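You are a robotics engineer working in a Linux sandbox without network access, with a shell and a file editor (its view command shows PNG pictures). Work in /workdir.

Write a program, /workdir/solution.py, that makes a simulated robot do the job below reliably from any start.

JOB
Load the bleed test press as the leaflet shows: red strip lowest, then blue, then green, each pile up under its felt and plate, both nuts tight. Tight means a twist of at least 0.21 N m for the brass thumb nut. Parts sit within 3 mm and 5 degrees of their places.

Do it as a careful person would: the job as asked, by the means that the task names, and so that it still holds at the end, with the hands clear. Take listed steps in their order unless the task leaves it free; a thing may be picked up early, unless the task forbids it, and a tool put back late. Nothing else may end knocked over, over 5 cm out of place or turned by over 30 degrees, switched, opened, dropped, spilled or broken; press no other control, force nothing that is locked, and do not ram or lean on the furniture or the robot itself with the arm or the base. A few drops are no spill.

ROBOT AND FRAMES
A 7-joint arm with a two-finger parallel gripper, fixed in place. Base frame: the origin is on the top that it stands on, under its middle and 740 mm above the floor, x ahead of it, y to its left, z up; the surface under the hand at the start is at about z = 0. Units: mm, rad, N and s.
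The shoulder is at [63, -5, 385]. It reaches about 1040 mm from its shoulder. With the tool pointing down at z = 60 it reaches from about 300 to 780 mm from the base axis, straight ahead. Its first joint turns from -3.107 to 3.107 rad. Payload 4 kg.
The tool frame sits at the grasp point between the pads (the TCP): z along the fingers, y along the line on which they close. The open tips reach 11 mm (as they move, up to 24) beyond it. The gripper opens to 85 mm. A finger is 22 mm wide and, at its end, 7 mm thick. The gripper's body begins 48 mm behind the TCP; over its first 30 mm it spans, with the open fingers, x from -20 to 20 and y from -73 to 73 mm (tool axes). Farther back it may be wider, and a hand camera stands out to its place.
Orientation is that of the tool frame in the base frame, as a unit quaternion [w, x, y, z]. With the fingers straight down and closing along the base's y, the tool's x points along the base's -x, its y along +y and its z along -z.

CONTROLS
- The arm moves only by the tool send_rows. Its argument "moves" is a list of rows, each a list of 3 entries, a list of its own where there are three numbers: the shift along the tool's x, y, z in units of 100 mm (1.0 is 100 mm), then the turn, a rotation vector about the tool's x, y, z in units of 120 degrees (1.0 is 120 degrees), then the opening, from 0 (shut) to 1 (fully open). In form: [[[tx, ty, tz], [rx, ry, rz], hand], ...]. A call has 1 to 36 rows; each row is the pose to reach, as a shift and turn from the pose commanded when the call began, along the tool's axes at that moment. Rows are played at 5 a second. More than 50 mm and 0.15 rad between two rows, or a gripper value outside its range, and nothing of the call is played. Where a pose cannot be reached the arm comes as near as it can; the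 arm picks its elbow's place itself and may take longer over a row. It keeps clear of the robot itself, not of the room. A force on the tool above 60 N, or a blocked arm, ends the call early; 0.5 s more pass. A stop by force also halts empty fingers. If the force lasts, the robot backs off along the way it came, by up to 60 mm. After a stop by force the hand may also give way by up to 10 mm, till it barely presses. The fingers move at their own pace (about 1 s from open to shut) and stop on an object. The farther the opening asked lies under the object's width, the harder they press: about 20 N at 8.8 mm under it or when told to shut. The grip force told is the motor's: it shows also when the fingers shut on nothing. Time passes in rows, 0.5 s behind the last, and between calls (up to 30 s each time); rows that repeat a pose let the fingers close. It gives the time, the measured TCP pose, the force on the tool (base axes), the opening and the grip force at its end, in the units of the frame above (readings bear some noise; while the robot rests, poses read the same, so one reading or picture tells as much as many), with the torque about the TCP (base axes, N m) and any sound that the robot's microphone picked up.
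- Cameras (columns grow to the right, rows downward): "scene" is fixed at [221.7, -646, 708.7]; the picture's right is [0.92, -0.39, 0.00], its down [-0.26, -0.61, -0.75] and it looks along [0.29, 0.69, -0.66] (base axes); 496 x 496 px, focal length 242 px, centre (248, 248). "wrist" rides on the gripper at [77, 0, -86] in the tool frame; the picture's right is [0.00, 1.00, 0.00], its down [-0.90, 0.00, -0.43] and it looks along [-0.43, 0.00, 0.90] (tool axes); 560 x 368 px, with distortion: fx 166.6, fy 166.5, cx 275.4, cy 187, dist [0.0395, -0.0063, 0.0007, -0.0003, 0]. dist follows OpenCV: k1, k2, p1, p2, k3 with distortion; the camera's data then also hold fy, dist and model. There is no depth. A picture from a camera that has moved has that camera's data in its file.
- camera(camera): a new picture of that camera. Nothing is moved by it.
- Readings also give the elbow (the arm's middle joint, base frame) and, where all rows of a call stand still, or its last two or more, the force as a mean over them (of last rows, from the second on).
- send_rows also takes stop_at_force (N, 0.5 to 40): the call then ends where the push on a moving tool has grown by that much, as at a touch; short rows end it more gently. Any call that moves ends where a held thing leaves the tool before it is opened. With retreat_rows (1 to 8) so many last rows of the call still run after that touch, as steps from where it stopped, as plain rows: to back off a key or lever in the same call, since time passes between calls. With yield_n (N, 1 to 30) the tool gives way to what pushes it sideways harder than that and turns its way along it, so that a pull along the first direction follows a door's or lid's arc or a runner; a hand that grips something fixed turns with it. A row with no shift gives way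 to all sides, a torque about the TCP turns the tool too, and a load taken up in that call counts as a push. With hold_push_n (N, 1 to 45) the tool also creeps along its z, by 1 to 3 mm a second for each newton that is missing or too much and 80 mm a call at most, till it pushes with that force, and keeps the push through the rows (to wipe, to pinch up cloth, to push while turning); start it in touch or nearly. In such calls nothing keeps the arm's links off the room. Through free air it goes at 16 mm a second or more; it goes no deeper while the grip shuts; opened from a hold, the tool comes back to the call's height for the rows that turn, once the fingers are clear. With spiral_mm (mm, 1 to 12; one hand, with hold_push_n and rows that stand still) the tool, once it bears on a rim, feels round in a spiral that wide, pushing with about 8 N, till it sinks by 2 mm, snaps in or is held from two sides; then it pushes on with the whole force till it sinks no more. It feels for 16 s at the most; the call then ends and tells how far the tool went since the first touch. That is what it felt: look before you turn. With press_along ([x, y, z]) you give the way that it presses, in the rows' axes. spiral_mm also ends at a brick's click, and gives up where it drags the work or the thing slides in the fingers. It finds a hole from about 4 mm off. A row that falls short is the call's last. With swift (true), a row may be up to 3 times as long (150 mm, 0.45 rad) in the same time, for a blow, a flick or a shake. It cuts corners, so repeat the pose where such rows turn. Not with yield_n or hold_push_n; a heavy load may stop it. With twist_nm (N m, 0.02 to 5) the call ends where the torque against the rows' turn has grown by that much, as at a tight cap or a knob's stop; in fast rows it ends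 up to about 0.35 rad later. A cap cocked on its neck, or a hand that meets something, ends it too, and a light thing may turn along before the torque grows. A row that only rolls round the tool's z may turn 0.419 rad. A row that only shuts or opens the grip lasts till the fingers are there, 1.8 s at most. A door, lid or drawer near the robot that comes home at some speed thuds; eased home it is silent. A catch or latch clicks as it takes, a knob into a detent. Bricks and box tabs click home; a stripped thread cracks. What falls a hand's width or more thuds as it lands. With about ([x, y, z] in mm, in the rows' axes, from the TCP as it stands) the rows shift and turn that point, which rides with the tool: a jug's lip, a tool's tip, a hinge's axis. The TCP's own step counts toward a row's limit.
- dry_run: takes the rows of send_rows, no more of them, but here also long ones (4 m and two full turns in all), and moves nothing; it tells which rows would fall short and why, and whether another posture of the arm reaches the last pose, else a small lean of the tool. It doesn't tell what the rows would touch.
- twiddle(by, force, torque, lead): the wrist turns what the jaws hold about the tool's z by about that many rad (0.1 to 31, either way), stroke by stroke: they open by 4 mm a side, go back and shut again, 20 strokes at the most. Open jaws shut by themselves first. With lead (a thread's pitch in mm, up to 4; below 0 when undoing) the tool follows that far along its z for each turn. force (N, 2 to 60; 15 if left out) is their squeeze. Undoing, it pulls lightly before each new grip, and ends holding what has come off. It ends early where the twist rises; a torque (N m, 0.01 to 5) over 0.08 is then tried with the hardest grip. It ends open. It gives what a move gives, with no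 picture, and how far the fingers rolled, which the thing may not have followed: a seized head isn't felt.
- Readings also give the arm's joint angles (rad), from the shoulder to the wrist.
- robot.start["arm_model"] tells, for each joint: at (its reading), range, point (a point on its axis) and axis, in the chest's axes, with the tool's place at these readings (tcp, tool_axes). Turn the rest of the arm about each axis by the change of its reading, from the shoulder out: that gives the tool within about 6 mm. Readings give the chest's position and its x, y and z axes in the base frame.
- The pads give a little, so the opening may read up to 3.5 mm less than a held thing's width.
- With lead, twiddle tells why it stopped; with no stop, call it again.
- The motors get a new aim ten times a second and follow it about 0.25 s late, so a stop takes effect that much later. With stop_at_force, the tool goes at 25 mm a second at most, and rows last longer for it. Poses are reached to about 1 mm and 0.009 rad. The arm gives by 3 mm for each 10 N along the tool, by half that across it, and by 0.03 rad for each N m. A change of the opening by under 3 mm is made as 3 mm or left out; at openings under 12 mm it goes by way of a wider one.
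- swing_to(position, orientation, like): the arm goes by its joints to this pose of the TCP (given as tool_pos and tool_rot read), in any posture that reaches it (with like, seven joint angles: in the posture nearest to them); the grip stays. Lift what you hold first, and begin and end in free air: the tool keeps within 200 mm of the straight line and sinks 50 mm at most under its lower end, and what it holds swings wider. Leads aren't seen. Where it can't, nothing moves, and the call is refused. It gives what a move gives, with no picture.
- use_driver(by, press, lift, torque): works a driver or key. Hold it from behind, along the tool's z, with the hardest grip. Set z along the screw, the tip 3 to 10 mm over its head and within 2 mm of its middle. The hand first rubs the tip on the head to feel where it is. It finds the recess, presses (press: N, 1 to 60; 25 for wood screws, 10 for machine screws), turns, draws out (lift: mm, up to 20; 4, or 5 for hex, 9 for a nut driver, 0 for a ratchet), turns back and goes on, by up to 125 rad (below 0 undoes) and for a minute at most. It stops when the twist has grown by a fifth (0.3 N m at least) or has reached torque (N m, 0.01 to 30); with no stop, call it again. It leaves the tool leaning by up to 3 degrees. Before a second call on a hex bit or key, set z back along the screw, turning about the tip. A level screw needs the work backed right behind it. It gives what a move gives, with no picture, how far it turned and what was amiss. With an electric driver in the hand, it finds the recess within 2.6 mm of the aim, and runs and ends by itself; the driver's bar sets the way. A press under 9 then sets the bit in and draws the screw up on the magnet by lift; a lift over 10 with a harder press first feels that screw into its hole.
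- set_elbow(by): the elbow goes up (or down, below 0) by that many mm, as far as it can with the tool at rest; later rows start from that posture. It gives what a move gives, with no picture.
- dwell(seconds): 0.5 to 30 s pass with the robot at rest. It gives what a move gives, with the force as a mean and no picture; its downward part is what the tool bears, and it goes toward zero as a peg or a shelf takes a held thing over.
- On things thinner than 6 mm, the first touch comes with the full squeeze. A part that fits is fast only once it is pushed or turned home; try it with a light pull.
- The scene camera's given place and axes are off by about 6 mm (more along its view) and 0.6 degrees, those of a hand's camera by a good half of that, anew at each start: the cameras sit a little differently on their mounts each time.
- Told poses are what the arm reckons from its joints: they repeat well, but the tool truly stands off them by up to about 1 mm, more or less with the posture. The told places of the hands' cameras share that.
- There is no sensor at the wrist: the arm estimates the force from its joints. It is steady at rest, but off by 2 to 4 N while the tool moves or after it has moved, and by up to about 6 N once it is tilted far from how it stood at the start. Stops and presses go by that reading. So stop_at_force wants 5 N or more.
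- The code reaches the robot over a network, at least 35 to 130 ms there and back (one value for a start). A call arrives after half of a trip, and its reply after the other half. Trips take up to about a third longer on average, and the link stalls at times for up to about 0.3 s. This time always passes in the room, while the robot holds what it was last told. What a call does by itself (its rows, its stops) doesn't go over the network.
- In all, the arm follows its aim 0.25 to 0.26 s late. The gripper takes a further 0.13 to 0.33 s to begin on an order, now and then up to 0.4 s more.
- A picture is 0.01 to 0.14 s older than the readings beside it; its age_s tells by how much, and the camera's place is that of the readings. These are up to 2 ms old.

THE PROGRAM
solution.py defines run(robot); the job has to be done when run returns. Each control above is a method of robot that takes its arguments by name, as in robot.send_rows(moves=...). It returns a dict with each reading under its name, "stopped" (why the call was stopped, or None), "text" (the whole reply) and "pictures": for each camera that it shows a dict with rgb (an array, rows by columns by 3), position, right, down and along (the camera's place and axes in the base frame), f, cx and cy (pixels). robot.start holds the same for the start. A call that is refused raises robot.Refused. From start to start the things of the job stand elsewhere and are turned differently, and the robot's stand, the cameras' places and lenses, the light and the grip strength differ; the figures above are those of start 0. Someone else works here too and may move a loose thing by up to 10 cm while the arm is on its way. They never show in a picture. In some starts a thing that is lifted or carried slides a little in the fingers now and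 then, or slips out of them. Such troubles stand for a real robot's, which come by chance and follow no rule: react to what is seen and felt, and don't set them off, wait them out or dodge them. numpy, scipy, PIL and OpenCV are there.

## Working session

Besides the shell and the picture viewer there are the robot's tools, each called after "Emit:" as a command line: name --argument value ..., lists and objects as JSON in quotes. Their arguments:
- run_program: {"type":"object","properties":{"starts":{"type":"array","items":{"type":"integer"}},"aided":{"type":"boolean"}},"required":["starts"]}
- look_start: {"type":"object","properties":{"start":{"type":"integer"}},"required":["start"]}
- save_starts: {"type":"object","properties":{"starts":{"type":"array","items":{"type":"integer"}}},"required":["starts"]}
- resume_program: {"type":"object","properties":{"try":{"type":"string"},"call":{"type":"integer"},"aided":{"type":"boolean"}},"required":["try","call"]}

Start 0 reads:
t: 0.0
tool_pos: [457.2, 293.1, 352.6]
tool_rot: [0.0, 0.001, 1.0, 0.0]
ft_force: [0.0, 0.0, 0.0]
ft_torque: [0.0, 0.0, 0.0]
opening: 85.0
grip_force: 0.0
joint angles: [0.517, 0.49, -0.187, 1.395, 0.091, 1.264, 2.431]
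elbow: [234.0, 92.9, 756.0]
chest position: [0.2, 0.0, 384.6]
chest axes: [[1.0, -0.0004, 0.0], [0.0004, 1.0, 0.0], [0.0, 0.0, 1.0]]
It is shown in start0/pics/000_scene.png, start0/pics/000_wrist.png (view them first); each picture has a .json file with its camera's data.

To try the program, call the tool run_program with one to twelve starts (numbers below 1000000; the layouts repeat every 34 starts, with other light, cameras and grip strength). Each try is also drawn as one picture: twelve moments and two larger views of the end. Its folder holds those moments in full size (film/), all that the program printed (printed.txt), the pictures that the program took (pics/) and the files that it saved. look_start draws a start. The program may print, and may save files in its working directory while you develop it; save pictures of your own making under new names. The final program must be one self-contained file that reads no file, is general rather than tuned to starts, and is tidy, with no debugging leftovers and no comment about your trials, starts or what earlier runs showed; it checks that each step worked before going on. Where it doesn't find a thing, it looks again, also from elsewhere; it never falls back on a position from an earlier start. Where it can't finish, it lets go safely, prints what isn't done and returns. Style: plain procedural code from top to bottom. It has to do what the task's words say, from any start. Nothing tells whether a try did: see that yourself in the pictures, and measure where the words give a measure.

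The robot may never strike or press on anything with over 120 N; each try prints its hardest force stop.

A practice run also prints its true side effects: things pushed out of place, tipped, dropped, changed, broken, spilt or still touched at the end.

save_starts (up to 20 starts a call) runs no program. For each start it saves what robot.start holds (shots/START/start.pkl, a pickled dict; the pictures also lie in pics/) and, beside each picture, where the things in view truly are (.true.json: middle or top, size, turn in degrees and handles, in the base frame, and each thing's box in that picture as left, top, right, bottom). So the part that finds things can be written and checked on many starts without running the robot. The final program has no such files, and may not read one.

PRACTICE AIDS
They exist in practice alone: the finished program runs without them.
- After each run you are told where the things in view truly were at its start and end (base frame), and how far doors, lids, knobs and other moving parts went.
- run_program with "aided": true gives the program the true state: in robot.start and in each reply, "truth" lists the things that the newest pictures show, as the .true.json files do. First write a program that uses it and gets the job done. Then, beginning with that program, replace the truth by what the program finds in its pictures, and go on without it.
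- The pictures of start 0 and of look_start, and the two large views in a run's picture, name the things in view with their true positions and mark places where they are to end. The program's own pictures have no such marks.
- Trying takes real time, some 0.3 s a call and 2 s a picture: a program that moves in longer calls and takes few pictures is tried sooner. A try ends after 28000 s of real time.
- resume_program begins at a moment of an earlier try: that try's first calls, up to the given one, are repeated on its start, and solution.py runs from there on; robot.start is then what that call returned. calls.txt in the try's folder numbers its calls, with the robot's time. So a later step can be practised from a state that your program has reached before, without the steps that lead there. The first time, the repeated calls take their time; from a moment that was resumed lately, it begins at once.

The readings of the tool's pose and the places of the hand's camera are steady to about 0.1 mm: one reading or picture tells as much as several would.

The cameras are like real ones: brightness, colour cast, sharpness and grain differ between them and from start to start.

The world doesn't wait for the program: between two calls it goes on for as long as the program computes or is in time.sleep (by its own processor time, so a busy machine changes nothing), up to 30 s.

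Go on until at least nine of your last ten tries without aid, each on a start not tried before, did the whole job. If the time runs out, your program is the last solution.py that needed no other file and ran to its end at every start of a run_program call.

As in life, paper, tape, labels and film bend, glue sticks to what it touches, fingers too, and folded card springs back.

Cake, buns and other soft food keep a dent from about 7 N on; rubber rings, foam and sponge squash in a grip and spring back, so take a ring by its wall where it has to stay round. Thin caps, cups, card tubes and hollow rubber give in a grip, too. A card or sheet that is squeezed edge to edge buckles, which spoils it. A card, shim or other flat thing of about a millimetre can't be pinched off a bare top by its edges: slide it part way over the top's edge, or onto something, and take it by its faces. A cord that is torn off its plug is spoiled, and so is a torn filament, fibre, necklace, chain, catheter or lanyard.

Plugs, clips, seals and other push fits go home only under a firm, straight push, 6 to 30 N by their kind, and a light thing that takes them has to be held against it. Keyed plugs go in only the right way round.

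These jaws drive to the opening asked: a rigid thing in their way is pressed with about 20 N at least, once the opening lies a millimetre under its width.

```bash
cd /workdir; ls -laR . | head -50; cat start0/pics/*.json; nproc; python3 -c "import cv2, scipy, numpy; print(cv2.__version__, scipy.__version__, numpy.__version__)"
```

```text
.:
total 16
drwxr-xr-x  4 agent agent 4096 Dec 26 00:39 .
drwxr-xr-x 22 root  root  4096 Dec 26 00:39 ..
drwxr-xr-x  2 agent agent 4096 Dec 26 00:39 pics
drwxr-xr-x  3 agent agent 4096 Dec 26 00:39 start0

./pics:
total 8
drwxr-xr-x 2 agent agent 4096 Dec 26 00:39 .
drwxr-xr-x 4 agent agent 4096 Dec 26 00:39 ..

./start0:
total 12
drwxr-xr-x 3 agent agent 4096 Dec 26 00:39 .
drwxr-xr-x 4 agent agent 4096 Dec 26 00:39 ..
drwxr-xr-x 2 agent agent 4096 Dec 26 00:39 pics

./start0/pics:
total 640
drwxr-xr-x 2 agent agent   4096 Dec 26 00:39 .
drwxr-xr-x 3 agent agent   4096 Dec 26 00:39 ..
-rw-r--r-- 1 agent agent    194 Jan  1  1970 000_scene.json
-rw-r--r-- 1 agent agent 356105 Jan  1  1970 000_scene.png
-rw-r--r-- 1 agent agent    270 Jan  1  1970 000_wrist.json
-rw-r--r-- 1 agent agent 280301 Jan  1  1970 000_wrist.png
{"position": [221.7, -646.0, 708.7], "right": [0.9198, -0.3925, 0.0], "down": [-0.2603, -0.61, -0.7484], "along": [0.2937, 0.6883, -0.6633], "f": 241.8, "cx": 248.0, "cy": 248.0, "age_s": 0.073}{"position": [380.2, 292.3, 438.4], "right": [0.0013, 1.0, 0.0023], "down": [0.9033, -0.0021, 0.429], "along": [0.4291, 0.0015, -0.9033], "f": 166.6, "cx": 275.4, "cy": 187.0, "fy": 166.5, "dist": [0.0395, -0.0063, 0.0007, -0.0003, 0], "model": "radial", "age_s": 0.041}2
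4.12.0 1.16.1 2.3.5
```

View /workdir/start0/pics/000_scene.png

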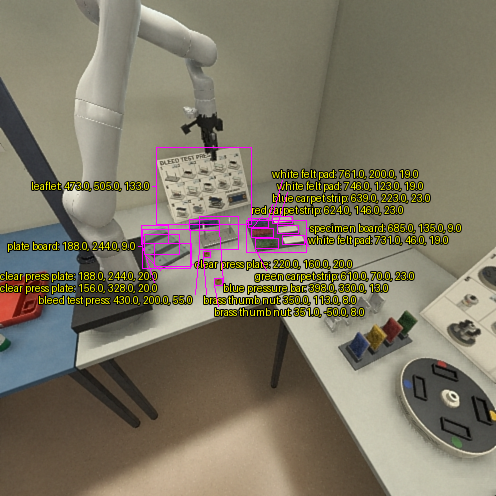

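View /workdir/start0/pics/000_wrist.png

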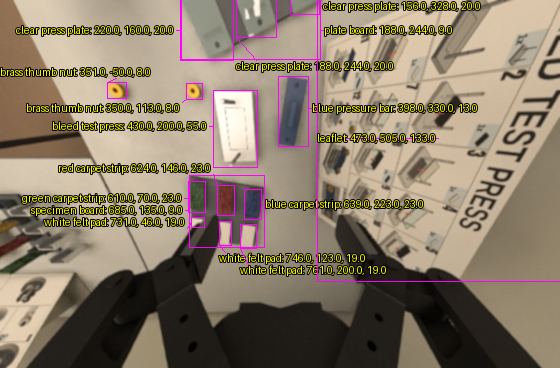

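Emit:
save_starts --starts '[0,1,2,3,4,5,6,7,8,9,10,11,12,13,14,15,16,17,18,19]'

```text
shots/0: start.pkl, pics/000_scene.true.json, pics/000_wrist.true.json
shots/1: start.pkl, pics/000_scene.true.json, pics/000_wrist.true.json
shots/2: start.pkl, pics/000_scene.true.json, pics/000_wrist.true.json
shots/3: start.pkl, pics/000_scene.true.json, pics/000_wrist.true.json
shots/4: start.pkl, pics/000_scene.true.json, pics/000_wrist.true.json
shots/5: start.pkl, pics/000_scene.true.json, pics/000_wrist.true.json
shots/6: start.pkl, pics/000_scene.true.json, pics/000_wrist.true.json
shots/7: start.pkl, pics/000_scene.true.json, pics/000_wrist.true.json
shots/8: start.pkl, pics/000_scene.true.json, pics/000_wrist.true.json
shots/9: start.pkl, pics/000_scene.true.json, pics/000_wrist.true.json
shots/10: start.pkl, pics/000_scene.true.json, pics/000_wrist.true.json
shots/11: start.pkl, pics/000_scene.true.json, pics/000_wrist.true.json
shots/12: start.pkl, pics/000_scene.true.json, pics/000_wrist.true.json
shots/13: start.pkl, pics/000_scene.true.json, pics/000_wrist.true.json
shots/14: start.pkl, pics/000_scene.true.json, pics/000_wrist.true.json
shots/15: start.pkl, pics/000_scene.true.json, pics/000_wrist.true.json
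shots/16: start.pkl, pics/000_scene.true.json, pics/000_wrist.true.json
shots/17: start.pkl, pics/000_scene.true.json, pics/000_wrist.true.json
shots/18: start.pkl, pics/000_scene.true.json, pics/000_wrist.true.json
shots/19: start.pkl, pics/000_scene.true.json, pics/000_wrist.true.json
```

Emit:
look_start --start 1

```text
t: 0.0
tool_pos: [161.9, 524.6, 273.4]
tool_rot: [0.0, 0.001, 1.0, 0.001]
ft_force: [0.0, 0.0, 0.0]
ft_torque: [0.0, 0.0, 0.0]
opening: 85.2
grip_force: 0.1
joint angles: [1.431, 0.641, 0.094, 1.389, -0.063, 1.114, 1.813]
elbow: [100.1, 248.9, 721.8]
chest position: [-0.3, -0.1, 385.0]
chest axes: [[1.0, -0.0004, 0.0], [0.0004, 1.0, 0.0], [0.0, 0.0, 1.0]]
pictures: runs/002_start1/pics/000_scene.png, runs/002_start1/pics/000_wrist.png
```

```bash
cd /workdir; ls -R shots/0; cat shots/0/pics/000_scene.true.json; echo; cat shots/0/pics/000_wrist.true.json; python3 -c "
import pickle
d=pickle.load(open('shots/0/start.pkl','rb'))
for k,v in d.items():
    if k=='pictures':
        for c,p in v.items(): print(c,{a:(b if a!='rgb' else b.shape) for a,b in p.items()})
    else: print(k,v)
"
```

```text
shots/0:
pics
start.pkl

shots/0/pics:
000_scene.json
000_scene.png
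000_scene.true.json
000_wrist.json
000_wrist.png
000_wrist.true.json
{"time_s": 0.0, "things": [{"name": "red carpet strip", "centre": [624.0, 146.0, 23.0], "size": [90.0, 40.0, 11.0], "yaw": -11.0, "tilt": 0, "foot_top_z": [17.0, 28.0], "box": [251, 228, 273, 237]}, {"name": "white felt pad", "centre": [731.0, 46.0, 19.0], "size": [90.0, 40.0, 4.0], "yaw": -11.0, "tilt": 0, "foot_top_z": [17.0, 21.0], "box": [282, 235, 304, 244]}, {"name": "clear press plate", "centre": [220.0, 160.0, 20.0], "size": [140.0, 56.0, 5.0], "yaw": 21.0, "tilt": 0, "foot_top_z": [17.0, 22.0], "box": [154, 243, 191, 266]}, {"name": "blue carpet strip", "centre": [639.0, 223.0, 23.0], "size": [90.0, 40.0, 11.0], "yaw": -11.0, "tilt": 0, "foot_top_z": [17.0, 28.0], "box": [248, 218, 268, 227]}, {"name": "white felt pad", "centre": [746.0, 123.0, 19.0], "size": [90.0, 40.0, 4.0], "yaw": -11.0, "tilt": 0, "foot_top_z": [17.0, 21.0], "box": [277, 225, 298, 233]}, {"name": "clear press plate", "centre": [188.0, 244.0, 20.0], "size": [140.0, 56.0, 5.0], "yaw": 21.0, "tilt": 0, "foot_top_z": [17.0, 22.0], "box": [144, 234, 179, 254]}, {"name": "green carpet strip", "centre": [610.0, 70.0, 23.0], "size": [90.0, 40.0, 11.0], "yaw": -11.0, "tilt": 0, "foot_top_z": [17.0, 28.0], "box": [255, 238, 278, 248]}, {"name": "white felt pad", "centre": [761.0, 200.0, 19.0], "size": [90.0, 40.0, 4.0], "yaw": -11.0, "tilt": 0, "foot_top_z": [17.0, 21.0], "box": [272, 216, 292, 223]}, {"name": "clear press plate", "centre": [156.0, 328.0, 20.0], "size": [140.0, 56.0, 5.0], "yaw": 21.0, "tilt": 0, "foot_top_z": [17.0, 22.0], "box": [141, 225, 168, 243]}, {"name": "blue pressure bar", "centre": [398.0, 330.0, 13.0], "size": [144.0, 44.0, 26.0], "yaw": -9.0, "tilt": 0, "foot_top_z": [0.0, 26.0], "box": [189, 219, 219,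 230]}, {"name": "brass thumb nut", "centre": [350.0, 113.0, 8.0], "size": [28.0, 28.0, 16.0], "yaw": 126.0, "tilt": 0, "foot_top_z": [0.0, 16.0], "box": [203, 251, 210, 257]}, {"name": "brass thumb nut", "centre": [351.0, -50.0, 8.0], "size": [28.0, 28.0, 16.0], "yaw": 64.0, "tilt": 0, "foot_top_z": [0.0, 16.0], "box": [214, 278, 222, 285]}, {"name": "leaflet", "centre": [473.0, 505.0, 133.0], "size": [420.0, 193.0, 265.0], "yaw": 3.0, "tilt": 0, "foot_top_z": [0.0, 265.0], "box": [156, 147, 251, 224]}, {"name": "bleed test press", "centre": [430.0, 200.0, 55.0], "size": [160.0, 85.0, 110.0], "yaw": 0.0, "tilt": 0, "foot_top_z": [0.0, 110.0], "box": [199, 216, 238, 249]}, {"name": "plate board", "centre": [188.0, 244.0, 9.0], "size": [130.0, 240.0, 17.0], "yaw": 21.0, "tilt": 0, "foot_top_z": [0.0, 17.0], "box": [142, 229, 190, 268]}, {"name": "specimen board", "centre": [685.0, 135.0, 9.0], "size": [230.0, 210.0, 17.0], "yaw": -11.0, "tilt": 0, "foot_top_z": [0.0, 17.0], "box": [246, 220, 306, 252]}]}
{"time_s": 0.0, "things": [{"name": "red carpet strip", "centre": [624.0, 146.0, 23.0], "size": [90.0, 40.0, 11.0], "yaw": -11.0, "tilt": 0, "foot_top_z": [17.0, 28.0], "box": [217, 185, 234, 215]}, {"name": "white felt pad", "centre": [731.0, 46.0, 19.0], "size": [90.0, 40.0, 4.0], "yaw": -11.0, "tilt": 0, "foot_top_z": [17.0, 21.0], "box": [191, 217, 204, 227]}, {"name": "clear press plate", "centre": [220.0, 160.0, 20.0], "size": [140.0, 56.0, 5.0], "yaw": 21.0, "tilt": 0, "foot_top_z": [17.0, 22.0], "box": [180, -2, 233, 60]}, {"name": "blue carpet strip", "centre": [639.0, 223.0, 23.0], "size": [90.0, 40.0, 11.0], "yaw": -11.0, "tilt": 0, "foot_top_z": [17.0, 28.0], "box": [244, 189, 261, 219]}, {"name": "white felt pad", "centre": [746.0, 123.0, 19.0], "size": [90.0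, 40.0, 4.0], "yaw": -11.0, "tilt": 0, "foot_top_z": [17.0, 21.0], "box": [219, 221, 231, 245]}, {"name": "clear press plate", "centre": [188.0, 244.0, 20.0], "size": [140.0, 56.0, 5.0], "yaw": 21.0, "tilt": 0, "foot_top_z": [17.0, 22.0], "box": [236, -1, 276, 37]}, {"name": "green carpet strip", "centre": [610.0, 70.0, 23.0], "size": [90.0, 40.0, 11.0], "yaw": -11.0, "tilt": 0, "foot_top_z": [17.0, 28.0], "box": [188, 181, 205, 212]}, {"name": "white felt pad", "centre": [761.0, 200.0, 19.0], "size": [90.0, 40.0, 4.0], "yaw": -11.0, "tilt": 0, "foot_top_z": [17.0, 21.0], "box": [240, 224, 256, 248]}, {"name": "clear press plate", "centre": [156.0, 328.0, 20.0], "size": [140.0, 56.0, 5.0], "yaw": 21.0, "tilt": 0, "foot_top_z": [17.0, 22.0], "box": [290, -1, 319, 14]}, {"name": "blue pressure bar", "centre": [398.0, 330.0, 13.0], "size": [144.0, 44.0, 26.0], "yaw": -9.0, "tilt": 0, "foot_top_z": [0.0, 26.0], "box": [278, 76, 308, 146]}, {"name": "brass thumb nut", "centre": [350.0, 113.0, 8.0], "size": [28.0, 28.0, 16.0], "yaw": 126.0, "tilt": 0, "foot_top_z": [0.0, 16.0], "box": [186, 83, 202, 99]}, {"name": "brass thumb nut", "centre": [351.0, -50.0, 8.0], "size": [28.0, 28.0, 16.0], "yaw": 64.0, "tilt": 0, "foot_top_z": [0.0, 16.0], "box": [107, 82, 126, 98]}, {"name": "leaflet", "centre": [473.0, 505.0, 133.0], "size": [420.0, 193.0, 265.0], "yaw": 3.0, "tilt": 0, "foot_top_z": [0.0, 265.0], "box": [317, -4, 567, 281]}, {"name": "bleed test press", "centre": [430.0, 200.0, 55.0], "size": [160.0, 85.0, 110.0], "yaw": 0.0, "tilt": 0, "foot_top_z": [0.0, 110.0], "box": [213, 90, 257, 167]}, {"name": "plate board", "centre": [188.0, 244.0, 9.0], "size": [130.0, 240.0, 17.0], "yaw": 21.0, "tilt": 0, "foot_top_z": [0.0, 17.0], "box": [181, -2, 320, 59]}, {"name": "specimen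 board", "centre": [685.0, 135.0, 9.0], "size": [230.0, 210.0, 17.0], "yaw": -11.0, "tilt": 0, "foot_top_z": [0.0, 17.0], "box": [189, 175, 264, 247]}]}stopped None
text t: 0.0
tool_pos: [457.2, 293.1, 352.6]
tool_rot: [0.0, 0.001, 1.0, 0.0]
ft_force: [0.0, 0.0, 0.0]
ft_torque: [0.0, 0.0, 0.0]
opening: 85.0
grip_force: 0.0
joint angles: [0.517, 0.49, -0.187, 1.395, 0.091, 1.264, 2.431]
elbow: [234.0, 92.9, 756.0]
chest position: [0.2, 0.0, 384.6]
chest axes: [[1.0, -0.0004, 0.0], [0.0004, 1.0, 0.0], [0.0, 0.0, 1.0]]
t 0.0
tool_pos [457.2, 293.1, 352.6]
tool_rot [0.0, 0.001, 1.0, 0.0]
ft_force [0.0, 0.0, 0.0]
ft_torque [0.0, 0.0, 0.0]
opening 85.0
grip_force 0.0
joint angles [0.517, 0.49, -0.187, 1.395, 0.091, 1.264, 2.431]
elbow [234.0, 92.9, 756.0]
chest position [0.2, 0.0, 384.6]
chest axes [[1.0, -0.0004, 0.0], [0.0004, 1.0, 0.0], [0.0, 0.0, 1.0]]
scene {'position': array([ 221.7, -646. ,  708.7]), 'right': array([ 0.9198, -0.3925,  0.    ]), 'down': array([-0.2603, -0.61  , -0.7484]), 'along': array([ 0.2937,  0.6883, -0.6633]), 'f': 241.8, 'cx': 248.0, 'cy': 248.0, 'age_s': 0.073, 'rgb': (496, 496, 3)}
wrist {'position': array([380.2, 292.3, 438.4]), 'right': array([0.0013, 1.    , 0.0023]), 'down': array([ 0.9033, -0.0021,  0.429 ]), 'along': array([ 0.4291,  0.0015, -0.9033]), 'f': 166.6, 'cx': 275.4, 'cy': 187.0, 'fy': 166.5, 'dist': array([ 0.0395, -0.0063,  0.0007, -0.0003,  0.    ]), 'model': 'radial', 'age_s': 0.041, 'rgb': (368, 560, 3)}
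arm_model {'at': [0.51662, 0.49079, -0.1871, 1.39504, 0.09128, 1.26449, 2.43124], 'range': [[-3.05433, 3.05433], [-2.19911, 2.19911], [-3.05433, 3.05433], [0.03491, 2.53073], [-3.05433, 3.05433], [-2.04204, 2.04204], [-3.05433, 3.05433]], 'point': [[60.0, 0.0, -128.3], [62.7, -4.7, 0.0], [152.0, 38.8, 185.6], [234.3, 92.7, 371.7], [381.0, 227.1, 309.3], [457.4, 293.1, 277.4], [457.2, 293.3, 109.9]], 'axis': [[0.0, 0.0, 1.0], [-0.4939, 0.8695, 0.0], [-0.4099, -0.2328, -0.8819], [-0.6279, 0.7733, 0.0877], [-0.7231, -0.6213, 0.3018], [-0.6516, 0.7586, 0.0007], [0.0007, -0.0004, 1.0]], 'slides': [False, False, False, False, False, False, False], 'tcp': [457.1, 293.3, -32.1], 'tool_axes': [[-1.0, 0.0008, 0.0007], [0.0008, 1.0, 0.0004], [-0.0007, 0.0004, -1.0]]}
```

View /workdir/runs/002_start1/pics/000_scene.png

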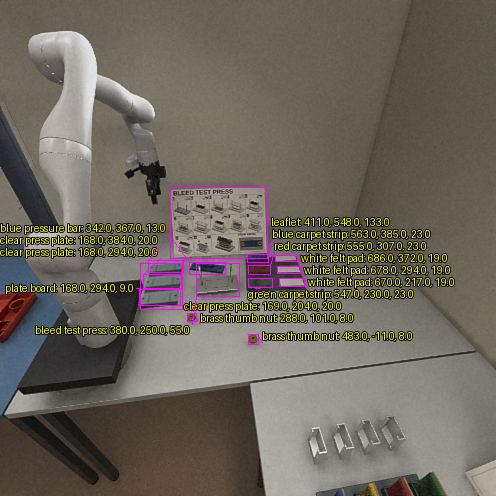

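View /workdir/runs/002_start1/pics/000_wrist.png

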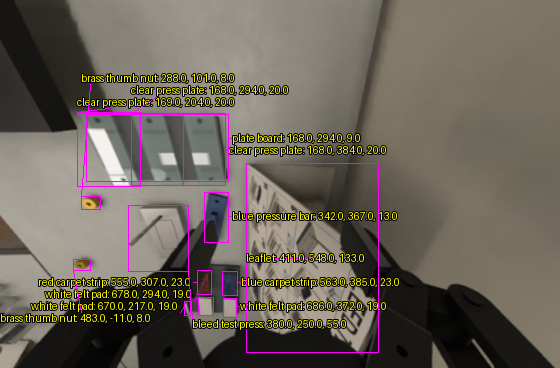

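Emit:
save_starts --starts '[20,21,22,23,24,25,26,27,28,29,30,31,32,33]'

```text
shots/20: start.pkl, pics/000_scene.true.json, pics/000_wrist.true.json
shots/21: start.pkl, pics/000_scene.true.json, pics/000_wrist.true.json
shots/22: start.pkl, pics/000_scene.true.json, pics/000_wrist.true.json
shots/23: start.pkl, pics/000_scene.true.json, pics/000_wrist.true.json
shots/24: start.pkl, pics/000_scene.true.json, pics/000_wrist.true.json
shots/25: start.pkl, pics/000_scene.true.json, pics/000_wrist.true.json
shots/26: start.pkl, pics/000_scene.true.json, pics/000_wrist.true.json
shots/27: start.pkl, pics/000_scene.true.json, pics/000_wrist.true.json
shots/28: start.pkl, pics/000_scene.true.json, pics/000_wrist.true.json
shots/29: start.pkl, pics/000_scene.true.json, pics/000_wrist.true.json
shots/30: start.pkl, pics/000_scene.true.json, pics/000_wrist.true.json
shots/31: start.pkl, pics/000_scene.true.json, pics/000_wrist.true.json
shots/32: start.pkl, pics/000_scene.true.json, pics/000_wrist.true.json
shots/33: start.pkl, pics/000_scene.true.json, pics/000_wrist.true.json
```

```bash
cd /workdir; cat > tab.py <<'E'
import json,pickle,numpy as np
for s in range(34):
    d=pickle.load(open(f'shots/{s}/start.pkl','rb'))
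    T=json.load(open(f'shots/{s}/pics/000_scene.true.json'))['things']
    def g(n): return ' '.join('(%d,%d,%d)'%(t['centre'][0],t['centre'][1],t['yaw']) for t in T if t['name']==n)
    print(s,'tcp',np.round(d['tool_pos']).astype(int).tolist(),'press',g('bleed test press'),'pb',g('plate board'),'sb',g('specimen board'),'bar',g('blue pressure bar'),'nuts',g('brass thumb nut'),'leaf',g('leaflet'),len(T))
E
python3 tab.py
```

```text
0 tcp [457, 293, 353] press (430,200,0) pb (188,244,21) sb (685,135,-11) bar (398,330,-9) nuts (350,113,126) (351,-50,64) leaf (473,505,3) 16
1 tcp [162, 525, 273] press (380,250,0) pb (168,294,0) sb  bar (342,367,-17) nuts (483,-11,-37) (288,101,-80) leaf (411,548,-3) 15
2 tcp [175, 426, 349] press  pb (181,245,-3) sb  bar (423,386,169) nuts (301,238,87) (346,127,167) leaf (347,555,5) 14
3 tcp [289, 333, 289] press (430,150,0) pb (194,110,5) sb  bar (424,274,-147) nuts (323,15,-2) (393,56,7) leaf (443,455,-1) 15
4 tcp [385, 385, 305] press (200,430,90) pb (245,203,67) sb  bar (34,596,-95) nuts (118,367,177) (104,496,-83) leaf  14
5 tcp [428, 335, 319] press (445,163,45) pb  sb (590,359,50) bar (690,80,-34) nuts (415,-51,148) (501,9,-18) leaf (263,432,45) 15
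6 tcp [410, 114, 326] press (430,-100,0) pb  sb  bar (394,25,-14) nuts (578,-348,74) (422,-340,-156) leaf (464,199,-6) 14
7 tcp [496, 26, 326] press (430,200,0) pb  sb (701,160,16) bar (447,340,16) nuts (469,65,-96) (350,24,170) leaf  14
8 tcp [272, 371, 345] press (520,250,180) pb  sb (250,313,-154) bar (509,106,153) nuts (573,481,-44) (465,413,176) leaf  14
9 tcp [287, 325, 341] press (430,150,0) pb (219,129,-7) sb  bar (405,264,2) nuts (610,-93,-30) (440,26,-108) leaf (489,425,-1) 15
10 tcp [539, 75, 304] press (380,200,0) pb  sb (644,159,27) bar (346,312,-17) nuts (341,102,107) (245,67,-95) leaf  14
11 tcp [483, 249, 353] press (430,250,0) pb  sb (664,176,-2) bar (460,338,4) nuts (435,121,178) (342,360,-155) leaf (440,550,-5) 15
12 tcp [354, -412, 317] press (191,-544,135) pb (390,-695,152) sb  bar (108,-646,143) nuts (239,-299,-73) (263,-417,68) leaf  14
13 tcp [437, 324, 348] press (545,191,-135) pb (663,400,-119) sb (302,86,-142) bar (584,51,-123) nuts (409,321,148) (418,233,-109) leaf  15
14 tcp [285, 439, 273] press (430,200,0) pb (179,211,6) sb  bar (550,-11,-150) nuts (344,-19,-3) (408,39,-8) leaf (354,458,0) 15
15 tcp [502, -209, 290] press  pb  sb  bar (371,330,-3) nuts (391,46,25) (408,116,-19) leaf  16
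16 tcp [539, 292, 245] press (430,200,0) pb (192,183,2) sb (705,238,0) bar (475,303,-3) nuts (435,83,-112) (496,37,-166) leaf (325,482,-8) 16
17 tcp [232, 486, 262] press (430,200,0) pb (207,204,23) sb  bar (459,301,170) nuts (485,113,164) (343,-7,88) leaf (409,451,4) 15
18 tcp [140, 349, 353] press  pb  sb  bar (362,253,-120) nuts (735,193,134) (565,-22,-73) leaf (278,447,44) 13
19 tcp [242, 445, 254] press (430,250,0) pb (211,218,7) sb  bar (381,376,18) nuts (494,126,-48) (343,67,148) leaf (442,569,0) 15
20 tcp [-188, -434, 319] press  pb  sb  bar (322,-452,-75) nuts (103,-407,-165) (10,-487,-175) leaf  15
21 tcp [352, 292, 302] press (380,150,0) pb (205,177,-7) sb  bar (436,252,-19) nuts (388,21,118) (335,-25,-177) leaf (277,436,0) 15
22 tcp [226, 403, 308] press (430,250,0) pb (181,288,2) sb  bar (383,351,-13) nuts (333,67,133) (305,225,174) leaf (442,541,2) 15
23 tcp [350, 416, 307] press (430,200,0) pb (206,128,10) sb  bar (295,299,-4) nuts (420,-7,127) (500,1,107) leaf (413,485,-4) 15
24 tcp [481, -53, 347] press (445,163,45) pb (291,-27,41) sb  bar (335,237,-145) nuts (458,-37,108) (384,52,124) leaf  14
25 tcp [167, 428, 309] press  pb (221,158,11) sb  bar (409,294,-176) nuts (386,359,135) (725,67,-109) leaf (408,500,1) 14
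26 tcp [580, 29, 248] press (430,200,0) pb  sb (648,190,1) bar (400,294,-8) nuts (399,-24,-152) (749,-26,151) leaf  14
27 tcp [276, 333, 282] press (380,250,0) pb (166,265,21) sb  bar (392,386,11) nuts (436,24,0) (356,146,-132) leaf (436,549,3) 15
28 tcp [496, 177, 338] press (474,191,-135) pb (668,331,-144) sb (322,-15,-135) bar (332,390,54) nuts (271,174,-83) (212,134,125) leaf (646,-39,-134) 16
29 tcp [485, 49, 348] press (430,200,0) pb  sb (664,243,1) bar (450,307,14) nuts (323,-31,33) (553,31,-62) leaf  14
30 tcp [518, 163, 311] press (430,250,0) pb (262,201,2) sb (692,266,-19) bar (429,387,-26) nuts (462,169,-90) (429,99,61) leaf  15
31 tcp [536, 212, 245] press (430,200,0) pb (197,153,-1) sb (694,249,-12) bar (465,320,159) nuts (493,32,-113) (371,2,-153) leaf (507,496,-1) 16
32 tcp [345, 307, 334] press (430,250,0) pb (206,213,-4) sb  bar (387,364,-29) nuts (336,119,-62) (411,74,-85) leaf (382,540,-1) 15
33 tcp [404, 363, 292] press (430,250,0) pb (246,221,2) sb (689,184,-19) bar (512,384,-165) nuts (403,68,-73) (420,149,-42) leaf (459,548,3) 16
```

```bash
cd /workdir; cat > tab.py <<'E'
import json,pickle,numpy as np
for s in range(34):
    d=pickle.load(open(f'shots/{s}/start.pkl','rb'))
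    T=json.load(open(f'shots/{s}/pics/000_scene.true.json'))['things']
    T2=json.load(open(f'shots/{s}/pics/000_wrist.true.json'))['things']
    U={(t['name'],tuple(t['centre'])):t for t in T+T2}
    T=list(U.values())
    def g(n): return ' '.join('(%d,%d,%d)'%(t['centre'][0],t['centre'][1],t['yaw']) for t in T if t['name']==n)
    print(s,'press',g('bleed test press'),'plates',g('clear press plate'),'R',g('red carpet strip'),'B',g('blue carpet strip'),'G',g('green carpet strip'),'F',g('white felt pad'),'leaf',g('leaflet'),len(T), np.round(d['pictures']['scene']['position']), set(t['name'] for t in T)-{'bleed test press','clear press plate','red carpet strip','blue carpet strip','green carpet strip','white felt pad','leaflet','plate board','specimen board','blue pressure bar','brass thumb nut'})
E
python3 tab.py
python3 - <<'E'
import json
for s in (2,4,15,20):
    for t in json.load(open(f'/workdir/shots/{s}/pics/000_scene.true.json'))['things']: print(s,t)
E
python3 - <<'E'
import cv2,numpy as np,pickle
ims=[]
for s in range(34):
    d=pickle.load(open(f'/workdir/shots/{s}/start.pkl','rb'))
    im=d['pictures']['scene']['rgb'][:,:,::-1].copy()
    cv2.putText(im,str(s),(5,25),0,0.9,(0,0,255),2)
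    ims.append(im)
ims+= [ims[0]*0]*2
for k in range(3):
    cv2.imwrite(f'/workdir/pics/sc{k}.png',np.vstack([np.hstack(ims[k*12+r*4:k*12+r*4+4]) for r in range(3)]))
E
```

```text
0 press (430,200,0) plates (220,160,21) (188,244,21) (156,328,21) R (624,146,-11) B (639,223,-11) G (610,70,-11) F (731,46,-11) (746,123,-11) (761,200,-11) leaf (473,505,3) 16 [ 222. -646.  709.] set()
1 press (380,250,0) plates (169,204,0) (168,294,0) (168,384,0) R (555,307,-6) B (563,385,-6) G (547,230,-6) F (670,217,-6) (678,294,-6) (686,372,-6) leaf (411,548,-3) 15 [ 401. -495.  709.] set()
2 press  plates (176,155,-3) (181,245,-3) (186,335,-3) R (631,215,-25) B (663,286,-25) G (598,144,-25) F (711,93,-25) (743,163,-25) (776,234,-25) leaf (347,555,5) 14 [ 400. -645.  709.] set()
3 press (430,150,0) plates (201,20,5) (194,110,5) (187,200,5) R (626,109,3) B (622,187,3) G (630,31,3) F (754,38,3) (750,115,3) (746,193,3) leaf (443,455,-1) 15 [ 401. -645.  549.] set()
4 press (200,430,90) plates (328,169,67) (245,203,67) (162,238,67) R (220,623,102) B (144,607,102) G (296,640,102) F (270,761,102) (194,745,102) (118,728,102) leaf  14 [ 52. 500. 707.] set()
5 press (445,163,45) plates (323,-19,43) (261,46,43) (200,112,43) R (550,311,50) B (490,361,50) G (610,261,50) F (689,356,50) (629,406,50) (569,456,50) leaf (263,432,45) 15 [ 222. -496.  549.] set()
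6 press (430,-100,0) plates (185,-235,-6) (195,-146,-6) (204,-57,-6) R (638,-65,-9) B (650,12,-9) G (626,-142,-9) F (748,-162,-9) (760,-85,-9) (773,-7,-9) leaf (464,199,-6) 14 [  52. -645.  550.] set()
7 press (430,200,0) plates (206,140,12) (187,228,12) (168,316,12) R (642,143,16) B (620,218,16) G (663,68,16) F (782,102,16) (761,177,16) (740,252,16) leaf  14 [400. 496. 548.] set()
8 press (520,250,180) plates (778,425,160) (747,340,160) (715,256,160) R (306,340,-154) B (340,270,-154) G (272,411,-154) F (160,357,-154) (194,286,-154) (228,216,-154) leaf  14 [399. 497. 548.] set()
9 press (430,150,0) plates (207,40,-7) (219,129,-7) (230,218,-7) R (641,176,8) B (630,253,8) G (652,98,8) F (775,116,8) (764,193,8) (753,270,8) leaf (489,425,-1) 15 [ 222. -494.  550.] set()
10 press (380,200,0) plates (173,142,-3) (178,232,-3) (183,322,-3) R (589,130,27) B (554,200,27) G (625,61,27) F (735,118,27) (700,188,27) (664,257,27) leaf  14 [ 400. -496.  549.] set()
11 press (430,250,0) plates (212,133,10) (195,221,10) (179,310,10) R (602,177,-2) B (605,255,-2) G (600,99,-2) F (724,96,-2) (726,174,-2) (728,252,-2) leaf (440,550,-5) 15 [ 221. -646.  708.] set()
12 press (191,-544,135) plates (432,-615,152) (390,-695,152) (348,-774,152) R (46,-396,144) B (0,-460,144) G (92,-333,144) F (-9,-261,144) (-54,-324,144) (-100,-387,144) leaf  14 [  53. -649.  707.] set()
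13 press (545,191,-135) plates (584,444,-119) (663,400,-119) (742,356,-119) R (351,124,-142) B (399,63,-142) G (303,186,-142) F (205,110,-142) (253,48,-142) (301,-14,-142) leaf  15 [ 54. 499. 708.] set()
14 press (430,200,0) plates (189,122,6) (179,211,6) (169,300,6) R (595,223,2) B (592,301,2) G (599,145,2) F (723,150,2) (719,228,2) (716,306,2) leaf (354,458,0) 15 [ 400. -495.  550.] set()
15 press  plates (189,75,-5) (197,165,-5) (205,254,-5) R (548,105,-6) B (555,182,-6) G (540,27,-6) F (663,15,-6) (671,92,-6) (679,170,-6) leaf  16 [399. 496. 549.] {'blue fade strip', 'strip holder'}
16 press (430,200,0) plates (196,93,2) (192,183,2) (189,273,2) R (643,238,0) B (643,316,0) G (642,160,0) F (766,160,0) (767,238,0) (767,316,0) leaf (325,482,-8) 16 [ 223. -646.  710.] set()
17 press (430,200,0) plates (242,120,23) (207,204,23) (173,287,23) R (652,221,-5) B (659,299,-5) G (645,143,-5) F (769,133,-5) (775,210,-5) (782,288,-5) leaf (409,451,4) 15 [ 401. -495.  550.] set()
18 press  plates (383,-88,38) (327,-18,38) (272,53,38) R (575,324,27) B (540,394,27) G (610,254,27) F (721,310,27) (685,380,27) (650,450,27) leaf (278,447,44) 13 [ 223. -496.  550.] set()
19 press (430,250,0) plates (222,129,7) (211,218,7) (199,308,7) R (605,259,12) B (588,336,12) G (621,183,12) F (742,209,12) (726,286,12) (709,362,12) leaf (442,569,0) 15 [ 222. -645.  550.] set()
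20 press  plates (32,-250,-86) (122,-244,-86) (212,-238,-86) R (132,-642,-114) B (203,-674,-114) G (61,-610,-114) F (10,-724,-114) (81,-756,-114) (153,-788,-114) leaf  15 [ 218. -500.  707.] {'blue fade strip', 'strip holder'}
21 press (380,150,0) plates (194,88,-7) (205,177,-7) (216,267,-7) R (592,131,-6) B (601,209,-6) G (583,54,-6) F (707,40,-6) (715,117,-6) (724,195,-6) leaf (277,436,0) 15 [ 222. -638.  545.] set()
22 press (430,250,0) plates (183,198,2) (181,288,2) (178,378,2) R (640,244,26) B (605,314,26) G (674,174,26) F (785,229,26) (751,299,26) (717,369,26) leaf (442,541,2) 15 [ 399. -645.  550.] set()
23 press (430,200,0) plates (221,40,10) (206,128,10) (190,217,10) R (593,212,-2) B (596,290,-2) G (591,134,-2) F (715,130,-2) (717,208,-2) (720,286,-2) leaf (413,485,-4) 15 [ 222. -496.  549.] set()
24 press (445,163,45) plates (350,-95,41) (291,-27,41) (232,41,41) R (522,334,36) B (476,397,36) G (567,271,36) F (668,343,36) (622,406,36) (577,470,36) leaf  14 [ 402. -646.  549.] set()
25 press  plates (238,70,11) (221,158,11) (204,247,11) R (595,239,6) B (587,316,6) G (604,161,6) F (727,175,6) (719,252,6) (710,330,6) leaf (408,500,1) 14 [ 399. -496.  708.] set()
26 press (430,200,0) plates (208,101,-5) (215,191,-5) (223,280,-5) R (586,189,1) B (586,267,1) G (587,111,1) F (711,113,1) (710,191,1) (710,269,1) leaf  14 [ 54. 497. 549.] set()
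27 press (380,250,0) plates (199,181,21) (166,265,21) (133,349,21) R (600,268,-12) B (616,344,-12) G (585,191,-12) F (706,166,-12) (722,243,-12) (738,319,-12) leaf (436,549,3) 15 [ 399. -495.  550.] set()
28 press (474,191,-135) plates (615,404,-144) (668,331,-144) (721,259,-144) R (366,28,-135) B (421,-27,-135) G (312,84,-135) F (223,-3,-135) (278,-59,-135) (333,-114,-135) leaf (646,-39,-134) 16 [401. 497. 548.] set()
29 press (430,200,0) plates (206,164,-12) (224,252,-12) (243,340,-12) R (602,242,1) B (601,320,1) G (604,164,1) F (728,166,1) (726,244,1) (725,322,1) leaf  14 [ 54. 498. 549.] set()
30 press (430,250,0) plates (265,111,2) (262,201,2) (259,291,2) R (634,286,-19) B (659,360,-19) G (608,212,-19) F (726,172,-19) (751,246,-19) (776,320,-19) leaf  15 [222. 498. 708.] set()
31 press (430,200,0) plates (197,63,-1) (197,153,-1) (198,243,-1) R (634,262,-12) B (650,338,-12) G (618,186,-12) F (739,160,-12) (755,237,-12) (771,313,-12) leaf (507,496,-1) 16 [ 400. -495.  550.] set()
32 press (430,250,0) plates (199,124,-4) (206,213,-4) (213,303,-4) R (638,200,25) B (605,270,25) G (670,129,25) F (783,180,25) (750,251,25) (718,322,25) leaf (382,540,-1) 15 [ 222. -645.  550.] set()
33 press (430,250,0) plates (250,131,2) (246,221,2) (242,311,2) R (631,204,-19) B (656,278,-19) G (606,130,-19) F (723,90,-19) (748,164,-19) (773,238,-19) leaf (459,548,3) 16 [  55. -491.  549.] set()
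2 {'name': 'red carpet strip', 'centre': [631.0, 215.0, 23.0], 'size': [90.0, 40.0, 11.0], 'yaw': -25.0, 'tilt': 0, 'foot_top_z': [17.0, 28.0], 'box': [269, 242, 289, 252]}
2 {'name': 'white felt pad', 'centre': [711.0, 93.0, 19.0], 'size': [90.0, 40.0, 4.0], 'yaw': -25.0, 'tilt': 0, 'foot_top_z': [17.0, 21.0], 'box': [291, 258, 313, 269]}
2 {'name': 'clear press plate', 'centre': [176.0, 155.0, 20.0], 'size': [140.0, 56.0, 5.0], 'yaw': -3.0, 'tilt': 0, 'foot_top_z': [17.0, 22.0], 'box': [164, 257, 197, 267]}
2 {'name': 'blue carpet strip', 'centre': [663.0, 286.0, 23.0], 'size': [90.0, 40.0, 11.0], 'yaw': -25.0, 'tilt': 0, 'foot_top_z': [17.0, 28.0], 'box': [273, 234, 292, 242]}
2 {'name': 'white felt pad', 'centre': [743.0, 163.0, 19.0], 'size': [90.0, 40.0, 4.0], 'yaw': -25.0, 'tilt': 0, 'foot_top_z': [17.0, 21.0], 'box': [294, 248, 315, 257]}
2 {'name': 'clear press plate', 'centre': [181.0, 245.0, 20.0], 'size': [140.0, 56.0, 5.0], 'yaw': -3.0, 'tilt': 0, 'foot_top_z': [17.0, 22.0], 'box': [168, 245, 200, 254]}
2 {'name': 'green carpet strip', 'centre': [598.0, 144.0, 23.0], 'size': [90.0, 40.0, 11.0], 'yaw': -25.0, 'tilt': 0, 'foot_top_z': [17.0, 28.0], 'box': [264, 251, 285, 262]}
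2 {'name': 'white felt pad', 'centre': [776.0, 234.0, 19.0], 'size': [90.0, 40.0, 4.0], 'yaw': -25.0, 'tilt': 0, 'foot_top_z': [17.0, 21.0], 'box': [297, 239, 317, 247]}
2 {'name': 'clear press plate', 'centre': [186.0, 335.0, 20.0], 'size': [140.0, 56.0, 5.0], 'yaw': -3.0, 'tilt': 0, 'foot_top_z': [17.0, 22.0], 'box': [173, 234, 202, 242]}
2 {'name': 'blue pressure bar', 'centre': [423.0, 386.0, 13.0], 'size': [144.0, 44.0, 26.0], 'yaw': 169.0, 'tilt': 0, 'foot_top_z': [0.0, 26.0], 'box': [219, 228, 247, 236]}
2 {'name': 'brass thumb nut', 'centre': [301.0, 238.0, 8.0], 'size': [28.0, 28.0, 16.0], 'yaw': 87.0, 'tilt': 0, 'foot_top_z': [0.0, 16.0]}
2 {'name': 'brass thumb nut', 'centre': [346.0, 127.0, 8.0], 'size': [28.0, 28.0, 16.0], 'yaw': 167.0, 'tilt': 0, 'foot_top_z': [0.0, 16.0], 'box': [216, 262, 223, 268]}
2 {'name': 'leaflet', 'centre': [347.0, 555.0, 133.0], 'size': [420.0, 193.0, 265.0], 'yaw': 5.0, 'tilt': 0, 'foot_top_z': [0.0, 265.0], 'box': [175, 167, 258, 230]}
2 {'name': 'plate board', 'centre': [181.0, 245.0, 9.0], 'size': [130.0, 240.0, 17.0], 'yaw': -3.0, 'tilt': 0, 'foot_top_z': [0.0, 17.0], 'box': [165, 236, 201, 270]}
4 {'name': 'red carpet strip', 'centre': [220.0, 623.0, 23.0], 'size': [90.0, 40.0, 11.0], 'yaw': 102.0, 'tilt': 0, 'foot_top_z': [17.0, 28.0], 'box': [167, 288, 204, 316]}
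4 {'name': 'white felt pad', 'centre': [270.0, 761.0, 19.0], 'size': [90.0, 40.0, 4.0], 'yaw': 102.0, 'tilt': 0, 'foot_top_z': [17.0, 21.0], 'box': [114, 281, 151, 308]}
4 {'name': 'clear press plate', 'centre': [328.0, 169.0, 20.0], 'size': [140.0, 56.0, 5.0], 'yaw': 67.0, 'tilt': 0, 'foot_top_z': [17.0, 22.0], 'box': [309, 223, 357, 247]}
4 {'name': 'blue carpet strip', 'centre': [144.0, 607.0, 23.0], 'size': [90.0, 40.0, 11.0], 'yaw': 102.0, 'tilt': 0, 'foot_top_z': [17.0, 28.0], 'box': [176, 315, 215, 345]}
4 {'name': 'white felt pad', 'centre': [194.0, 745.0, 19.0], 'size': [90.0, 40.0, 4.0], 'yaw': 102.0, 'tilt': 0, 'foot_top_z': [17.0, 21.0], 'box': [121, 307, 159, 336]}
4 {'name': 'clear press plate', 'centre': [245.0, 203.0, 20.0], 'size': [140.0, 56.0, 5.0], 'yaw': 67.0, 'tilt': 0, 'foot_top_z': [17.0, 22.0], 'box': [306, 250, 356, 276]}
4 {'name': 'green carpet strip', 'centre': [296.0, 640.0, 23.0], 'size': [90.0, 40.0, 11.0], 'yaw': 102.0, 'tilt': 0, 'foot_top_z': [17.0, 28.0], 'box': [158, 263, 194, 289]}
4 {'name': 'white felt pad', 'centre': [118.0, 728.0, 19.0], 'size': [90.0, 40.0, 4.0], 'yaw': 102.0, 'tilt': 0, 'foot_top_z': [17.0, 21.0], 'box': [128, 336, 168, 367]}
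4 {'name': 'clear press plate', 'centre': [162.0, 238.0, 20.0], 'size': [140.0, 56.0, 5.0], 'yaw': 67.0, 'tilt': 0, 'foot_top_z': [17.0, 22.0], 'box': [303, 279, 356, 307]}
4 {'name': 'blue pressure bar', 'centre': [34.0, 596.0, 13.0], 'size': [144.0, 44.0, 26.0], 'yaw': -95.0, 'tilt': 0, 'foot_top_z': [0.0, 26.0], 'box': [176, 361, 236, 389]}
4 {'name': 'brass thumb nut', 'centre': [118.0, 367.0, 8.0], 'size': [28.0, 28.0, 16.0], 'yaw': 177.0, 'tilt': 0, 'foot_top_z': [0.0, 16.0], 'box': [282, 315, 293, 326]}
4 {'name': 'brass thumb nut', 'centre': [104.0, 496.0, 8.0], 'size': [28.0, 28.0, 16.0], 'yaw': -83.0, 'tilt': 0, 'foot_top_z': [0.0, 16.0], 'box': [235, 330, 246, 342]}
4 {'name': 'bleed test press', 'centre': [200.0, 430.0, 55.0], 'size': [160.0, 85.0, 110.0], 'yaw': 90.0, 'tilt': 0, 'foot_top_z': [0.0, 110.0], 'box': [226, 274, 290, 317]}
4 {'name': 'plate board', 'centre': [245.0, 203.0, 9.0], 'size': [130.0, 240.0, 17.0], 'yaw': 67.0, 'tilt': 0, 'foot_top_z': [0.0, 17.0], 'box': [303, 225, 353, 310]}
15 {'name': 'red carpet strip', 'centre': [548.0, 105.0, 23.0], 'size': [90.0, 40.0, 11.0], 'yaw': -6.0, 'tilt': 0, 'foot_top_z': [17.0, 28.0], 'box': [174, 283, 204, 296]}
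15 {'name': 'white felt pad', 'centre': [663.0, 15.0, 19.0], 'size': [90.0, 40.0, 4.0], 'yaw': -6.0, 'tilt': 0, 'foot_top_z': [17.0, 21.0], 'box': [144, 268, 173, 278]}
15 {'name': 'clear press plate', 'centre': [189.0, 75.0, 20.0], 'size': [140.0, 56.0, 5.0], 'yaw': -5.0, 'tilt': 0, 'foot_top_z': [17.0, 22.0], 'box': [272, 265, 313, 279]}
15 {'name': 'blue carpet strip', 'centre': [555.0, 182.0, 23.0], 'size': [90.0, 40.0, 11.0], 'yaw': -6.0, 'tilt': 0, 'foot_top_z': [17.0, 28.0], 'box': [167, 304, 201, 319]}
15 {'name': 'white felt pad', 'centre': [671.0, 92.0, 19.0], 'size': [90.0, 40.0, 4.0], 'yaw': -6.0, 'tilt': 0, 'foot_top_z': [17.0, 21.0], 'box': [135, 286, 167, 297]}
15 {'name': 'clear press plate', 'centre': [197.0, 165.0, 20.0], 'size': [140.0, 56.0, 5.0], 'yaw': -5.0, 'tilt': 0, 'foot_top_z': [17.0, 22.0], 'box': [276, 284, 322, 302]}
15 {'name': 'green carpet strip', 'centre': [540.0, 27.0, 23.0], 'size': [90.0, 40.0, 11.0], 'yaw': -6.0, 'tilt': 0, 'foot_top_z': [17.0, 28.0], 'box': [180, 266, 207, 277]}
15 {'name': 'white felt pad', 'centre': [679.0, 170.0, 19.0], 'size': [90.0, 40.0, 4.0], 'yaw': -6.0, 'tilt': 0, 'foot_top_z': [17.0, 21.0], 'box': [125, 306, 160, 320]}
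15 {'name': 'clear press plate', 'centre': [205.0, 254.0, 20.0], 'size': [140.0, 56.0, 5.0], 'yaw': -5.0, 'tilt': 0, 'foot_top_z': [17.0, 22.0], 'box': [280, 309, 332, 330]}
15 {'name': 'blue pressure bar', 'centre': [371.0, 330.0, 13.0], 'size': [144.0, 44.0, 26.0], 'yaw': -3.0, 'tilt': 0, 'foot_top_z': [0.0, 26.0], 'box': [225, 346, 283, 371]}
15 {'name': 'brass thumb nut', 'centre': [391.0, 46.0, 8.0], 'size': [28.0, 28.0, 16.0], 'yaw': 25.0, 'tilt': 0, 'foot_top_z': [0.0, 16.0], 'box': [232, 269, 240, 277]}
15 {'name': 'brass thumb nut', 'centre': [408.0, 116.0, 8.0], 'size': [28.0, 28.0, 16.0], 'yaw': -19.0, 'tilt': 0, 'foot_top_z': [0.0, 16.0], 'box': [228, 285, 237, 294]}
15 {'name': 'strip holder', 'centre': [578.0, -360.0, 33.0], 'size': [46.0, 18.0, 66.0], 'yaw': -90.0, 'tilt': 0, 'foot_top_z': [0.0, 66.0], 'box': [187, 204, 194, 220]}
15 {'name': 'strip holder', 'centre': [636.0, -360.0, 33.0], 'size': [46.0, 18.0, 66.0], 'yaw': -90.0, 'tilt': 0, 'foot_top_z': [0.0, 66.0], 'box': [175, 205, 183, 221]}
15 {'name': 'blue fade strip', 'centre': [578.0, -465.0, 56.0], 'size': [39.0, 11.0, 95.0], 'yaw': -90.0, 'tilt': 0, 'foot_top_z': [8.0, 103.0], 'box': [188, 188, 194, 204]}
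15 {'name': 'strip holder', 'centre': [694.0, -360.0, 33.0], 'size': [46.0, 18.0, 66.0], 'yaw': -90.0, 'tilt': 0, 'foot_top_z': [0.0, 66.0], 'box': [162, 205, 171, 222]}
20 {'name': 'red carpet strip', 'centre': [132.0, -642.0, 23.0], 'size': [90.0, 40.0, 11.0], 'yaw': -114.0, 'tilt': 0, 'foot_top_z': [17.0, 28.0], 'box': [188, 294, 219, 318]}
20 {'name': 'white felt pad', 'centre': [10.0, -724.0, 19.0], 'size': [90.0, 40.0, 4.0], 'yaw': -114.0, 'tilt': 0, 'foot_top_z': [17.0, 21.0], 'box': [170, 259, 198, 280]}
20 {'name': 'clear press plate', 'centre': [32.0, -250.0, 20.0], 'size': [140.0, 56.0, 5.0], 'yaw': -86.0, 'tilt': 0, 'foot_top_z': [17.0, 22.0], 'box': [301, 270, 345, 288]}
20 {'name': 'blue carpet strip', 'centre': [203.0, -674.0, 23.0], 'size': [90.0, 40.0, 11.0], 'yaw': -114.0, 'tilt': 0, 'foot_top_z': [17.0, 28.0], 'box': [175, 317, 207, 343]}
20 {'name': 'white felt pad', 'centre': [81.0, -756.0, 19.0], 'size': [90.0, 40.0, 4.0], 'yaw': -114.0, 'tilt': 0, 'foot_top_z': [17.0, 21.0], 'box': [157, 278, 186, 301]}
20 {'name': 'clear press plate', 'centre': [122.0, -244.0, 20.0], 'size': [140.0, 56.0, 5.0], 'yaw': -86.0, 'tilt': 0, 'foot_top_z': [17.0, 22.0], 'box': [305, 296, 351, 316]}
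20 {'name': 'green carpet strip', 'centre': [61.0, -610.0, 23.0], 'size': [90.0, 40.0, 11.0], 'yaw': -114.0, 'tilt': 0, 'foot_top_z': [17.0, 28.0], 'box': [201, 273, 230, 296]}
20 {'name': 'white felt pad', 'centre': [153.0, -788.0, 19.0], 'size': [90.0, 40.0, 4.0], 'yaw': -114.0, 'tilt': 0, 'foot_top_z': [17.0, 21.0], 'box': [142, 300, 173, 324]}
20 {'name': 'clear press plate', 'centre': [212.0, -238.0, 20.0], 'size': [140.0, 56.0, 5.0], 'yaw': -86.0, 'tilt': 0, 'foot_top_z': [17.0, 22.0], 'box': [309, 326, 359, 348]}
20 {'name': 'blue pressure bar', 'centre': [322.0, -452.0, 13.0], 'size': [144.0, 44.0, 26.0], 'yaw': -75.0, 'tilt': 0, 'foot_top_z': [0.0, 26.0], 'box': [237, 361, 289, 391]}
20 {'name': 'brass thumb nut', 'centre': [103.0, -407.0, 8.0], 'size': [28.0, 28.0, 16.0], 'yaw': -165.0, 'tilt': 0, 'foot_top_z': [0.0, 16.0], 'box': [272, 294, 281, 304]}
20 {'name': 'brass thumb nut', 'centre': [10.0, -487.0, 8.0], 'size': [28.0, 28.0, 16.0], 'yaw': -175.0, 'tilt': 0, 'foot_top_z': [0.0, 16.0], 'box': [249, 267, 257, 276]}
20 {'name': 'strip holder', 'centre': [-360.0, -628.0, 33.0], 'size': [46.0, 18.0, 66.0], 'yaw': -180.0, 'tilt': 0, 'foot_top_z': [0.0, 66.0], 'box': [216, 171, 223, 191]}
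20 {'name': 'strip holder', 'centre': [-360.0, -686.0, 33.0], 'size': [46.0, 18.0, 66.0], 'yaw': -180.0, 'tilt': 0, 'foot_top_z': [0.0, 66.0], 'box': [201, 170, 209, 191]}
20 {'name': 'blue fade strip', 'centre': [-465.0, -628.0, 56.0], 'size': [39.0, 11.0, 95.0], 'yaw': -180.0, 'tilt': 0, 'foot_top_z': [8.0, 103.0], 'box': [218, 144, 223, 166]}
```

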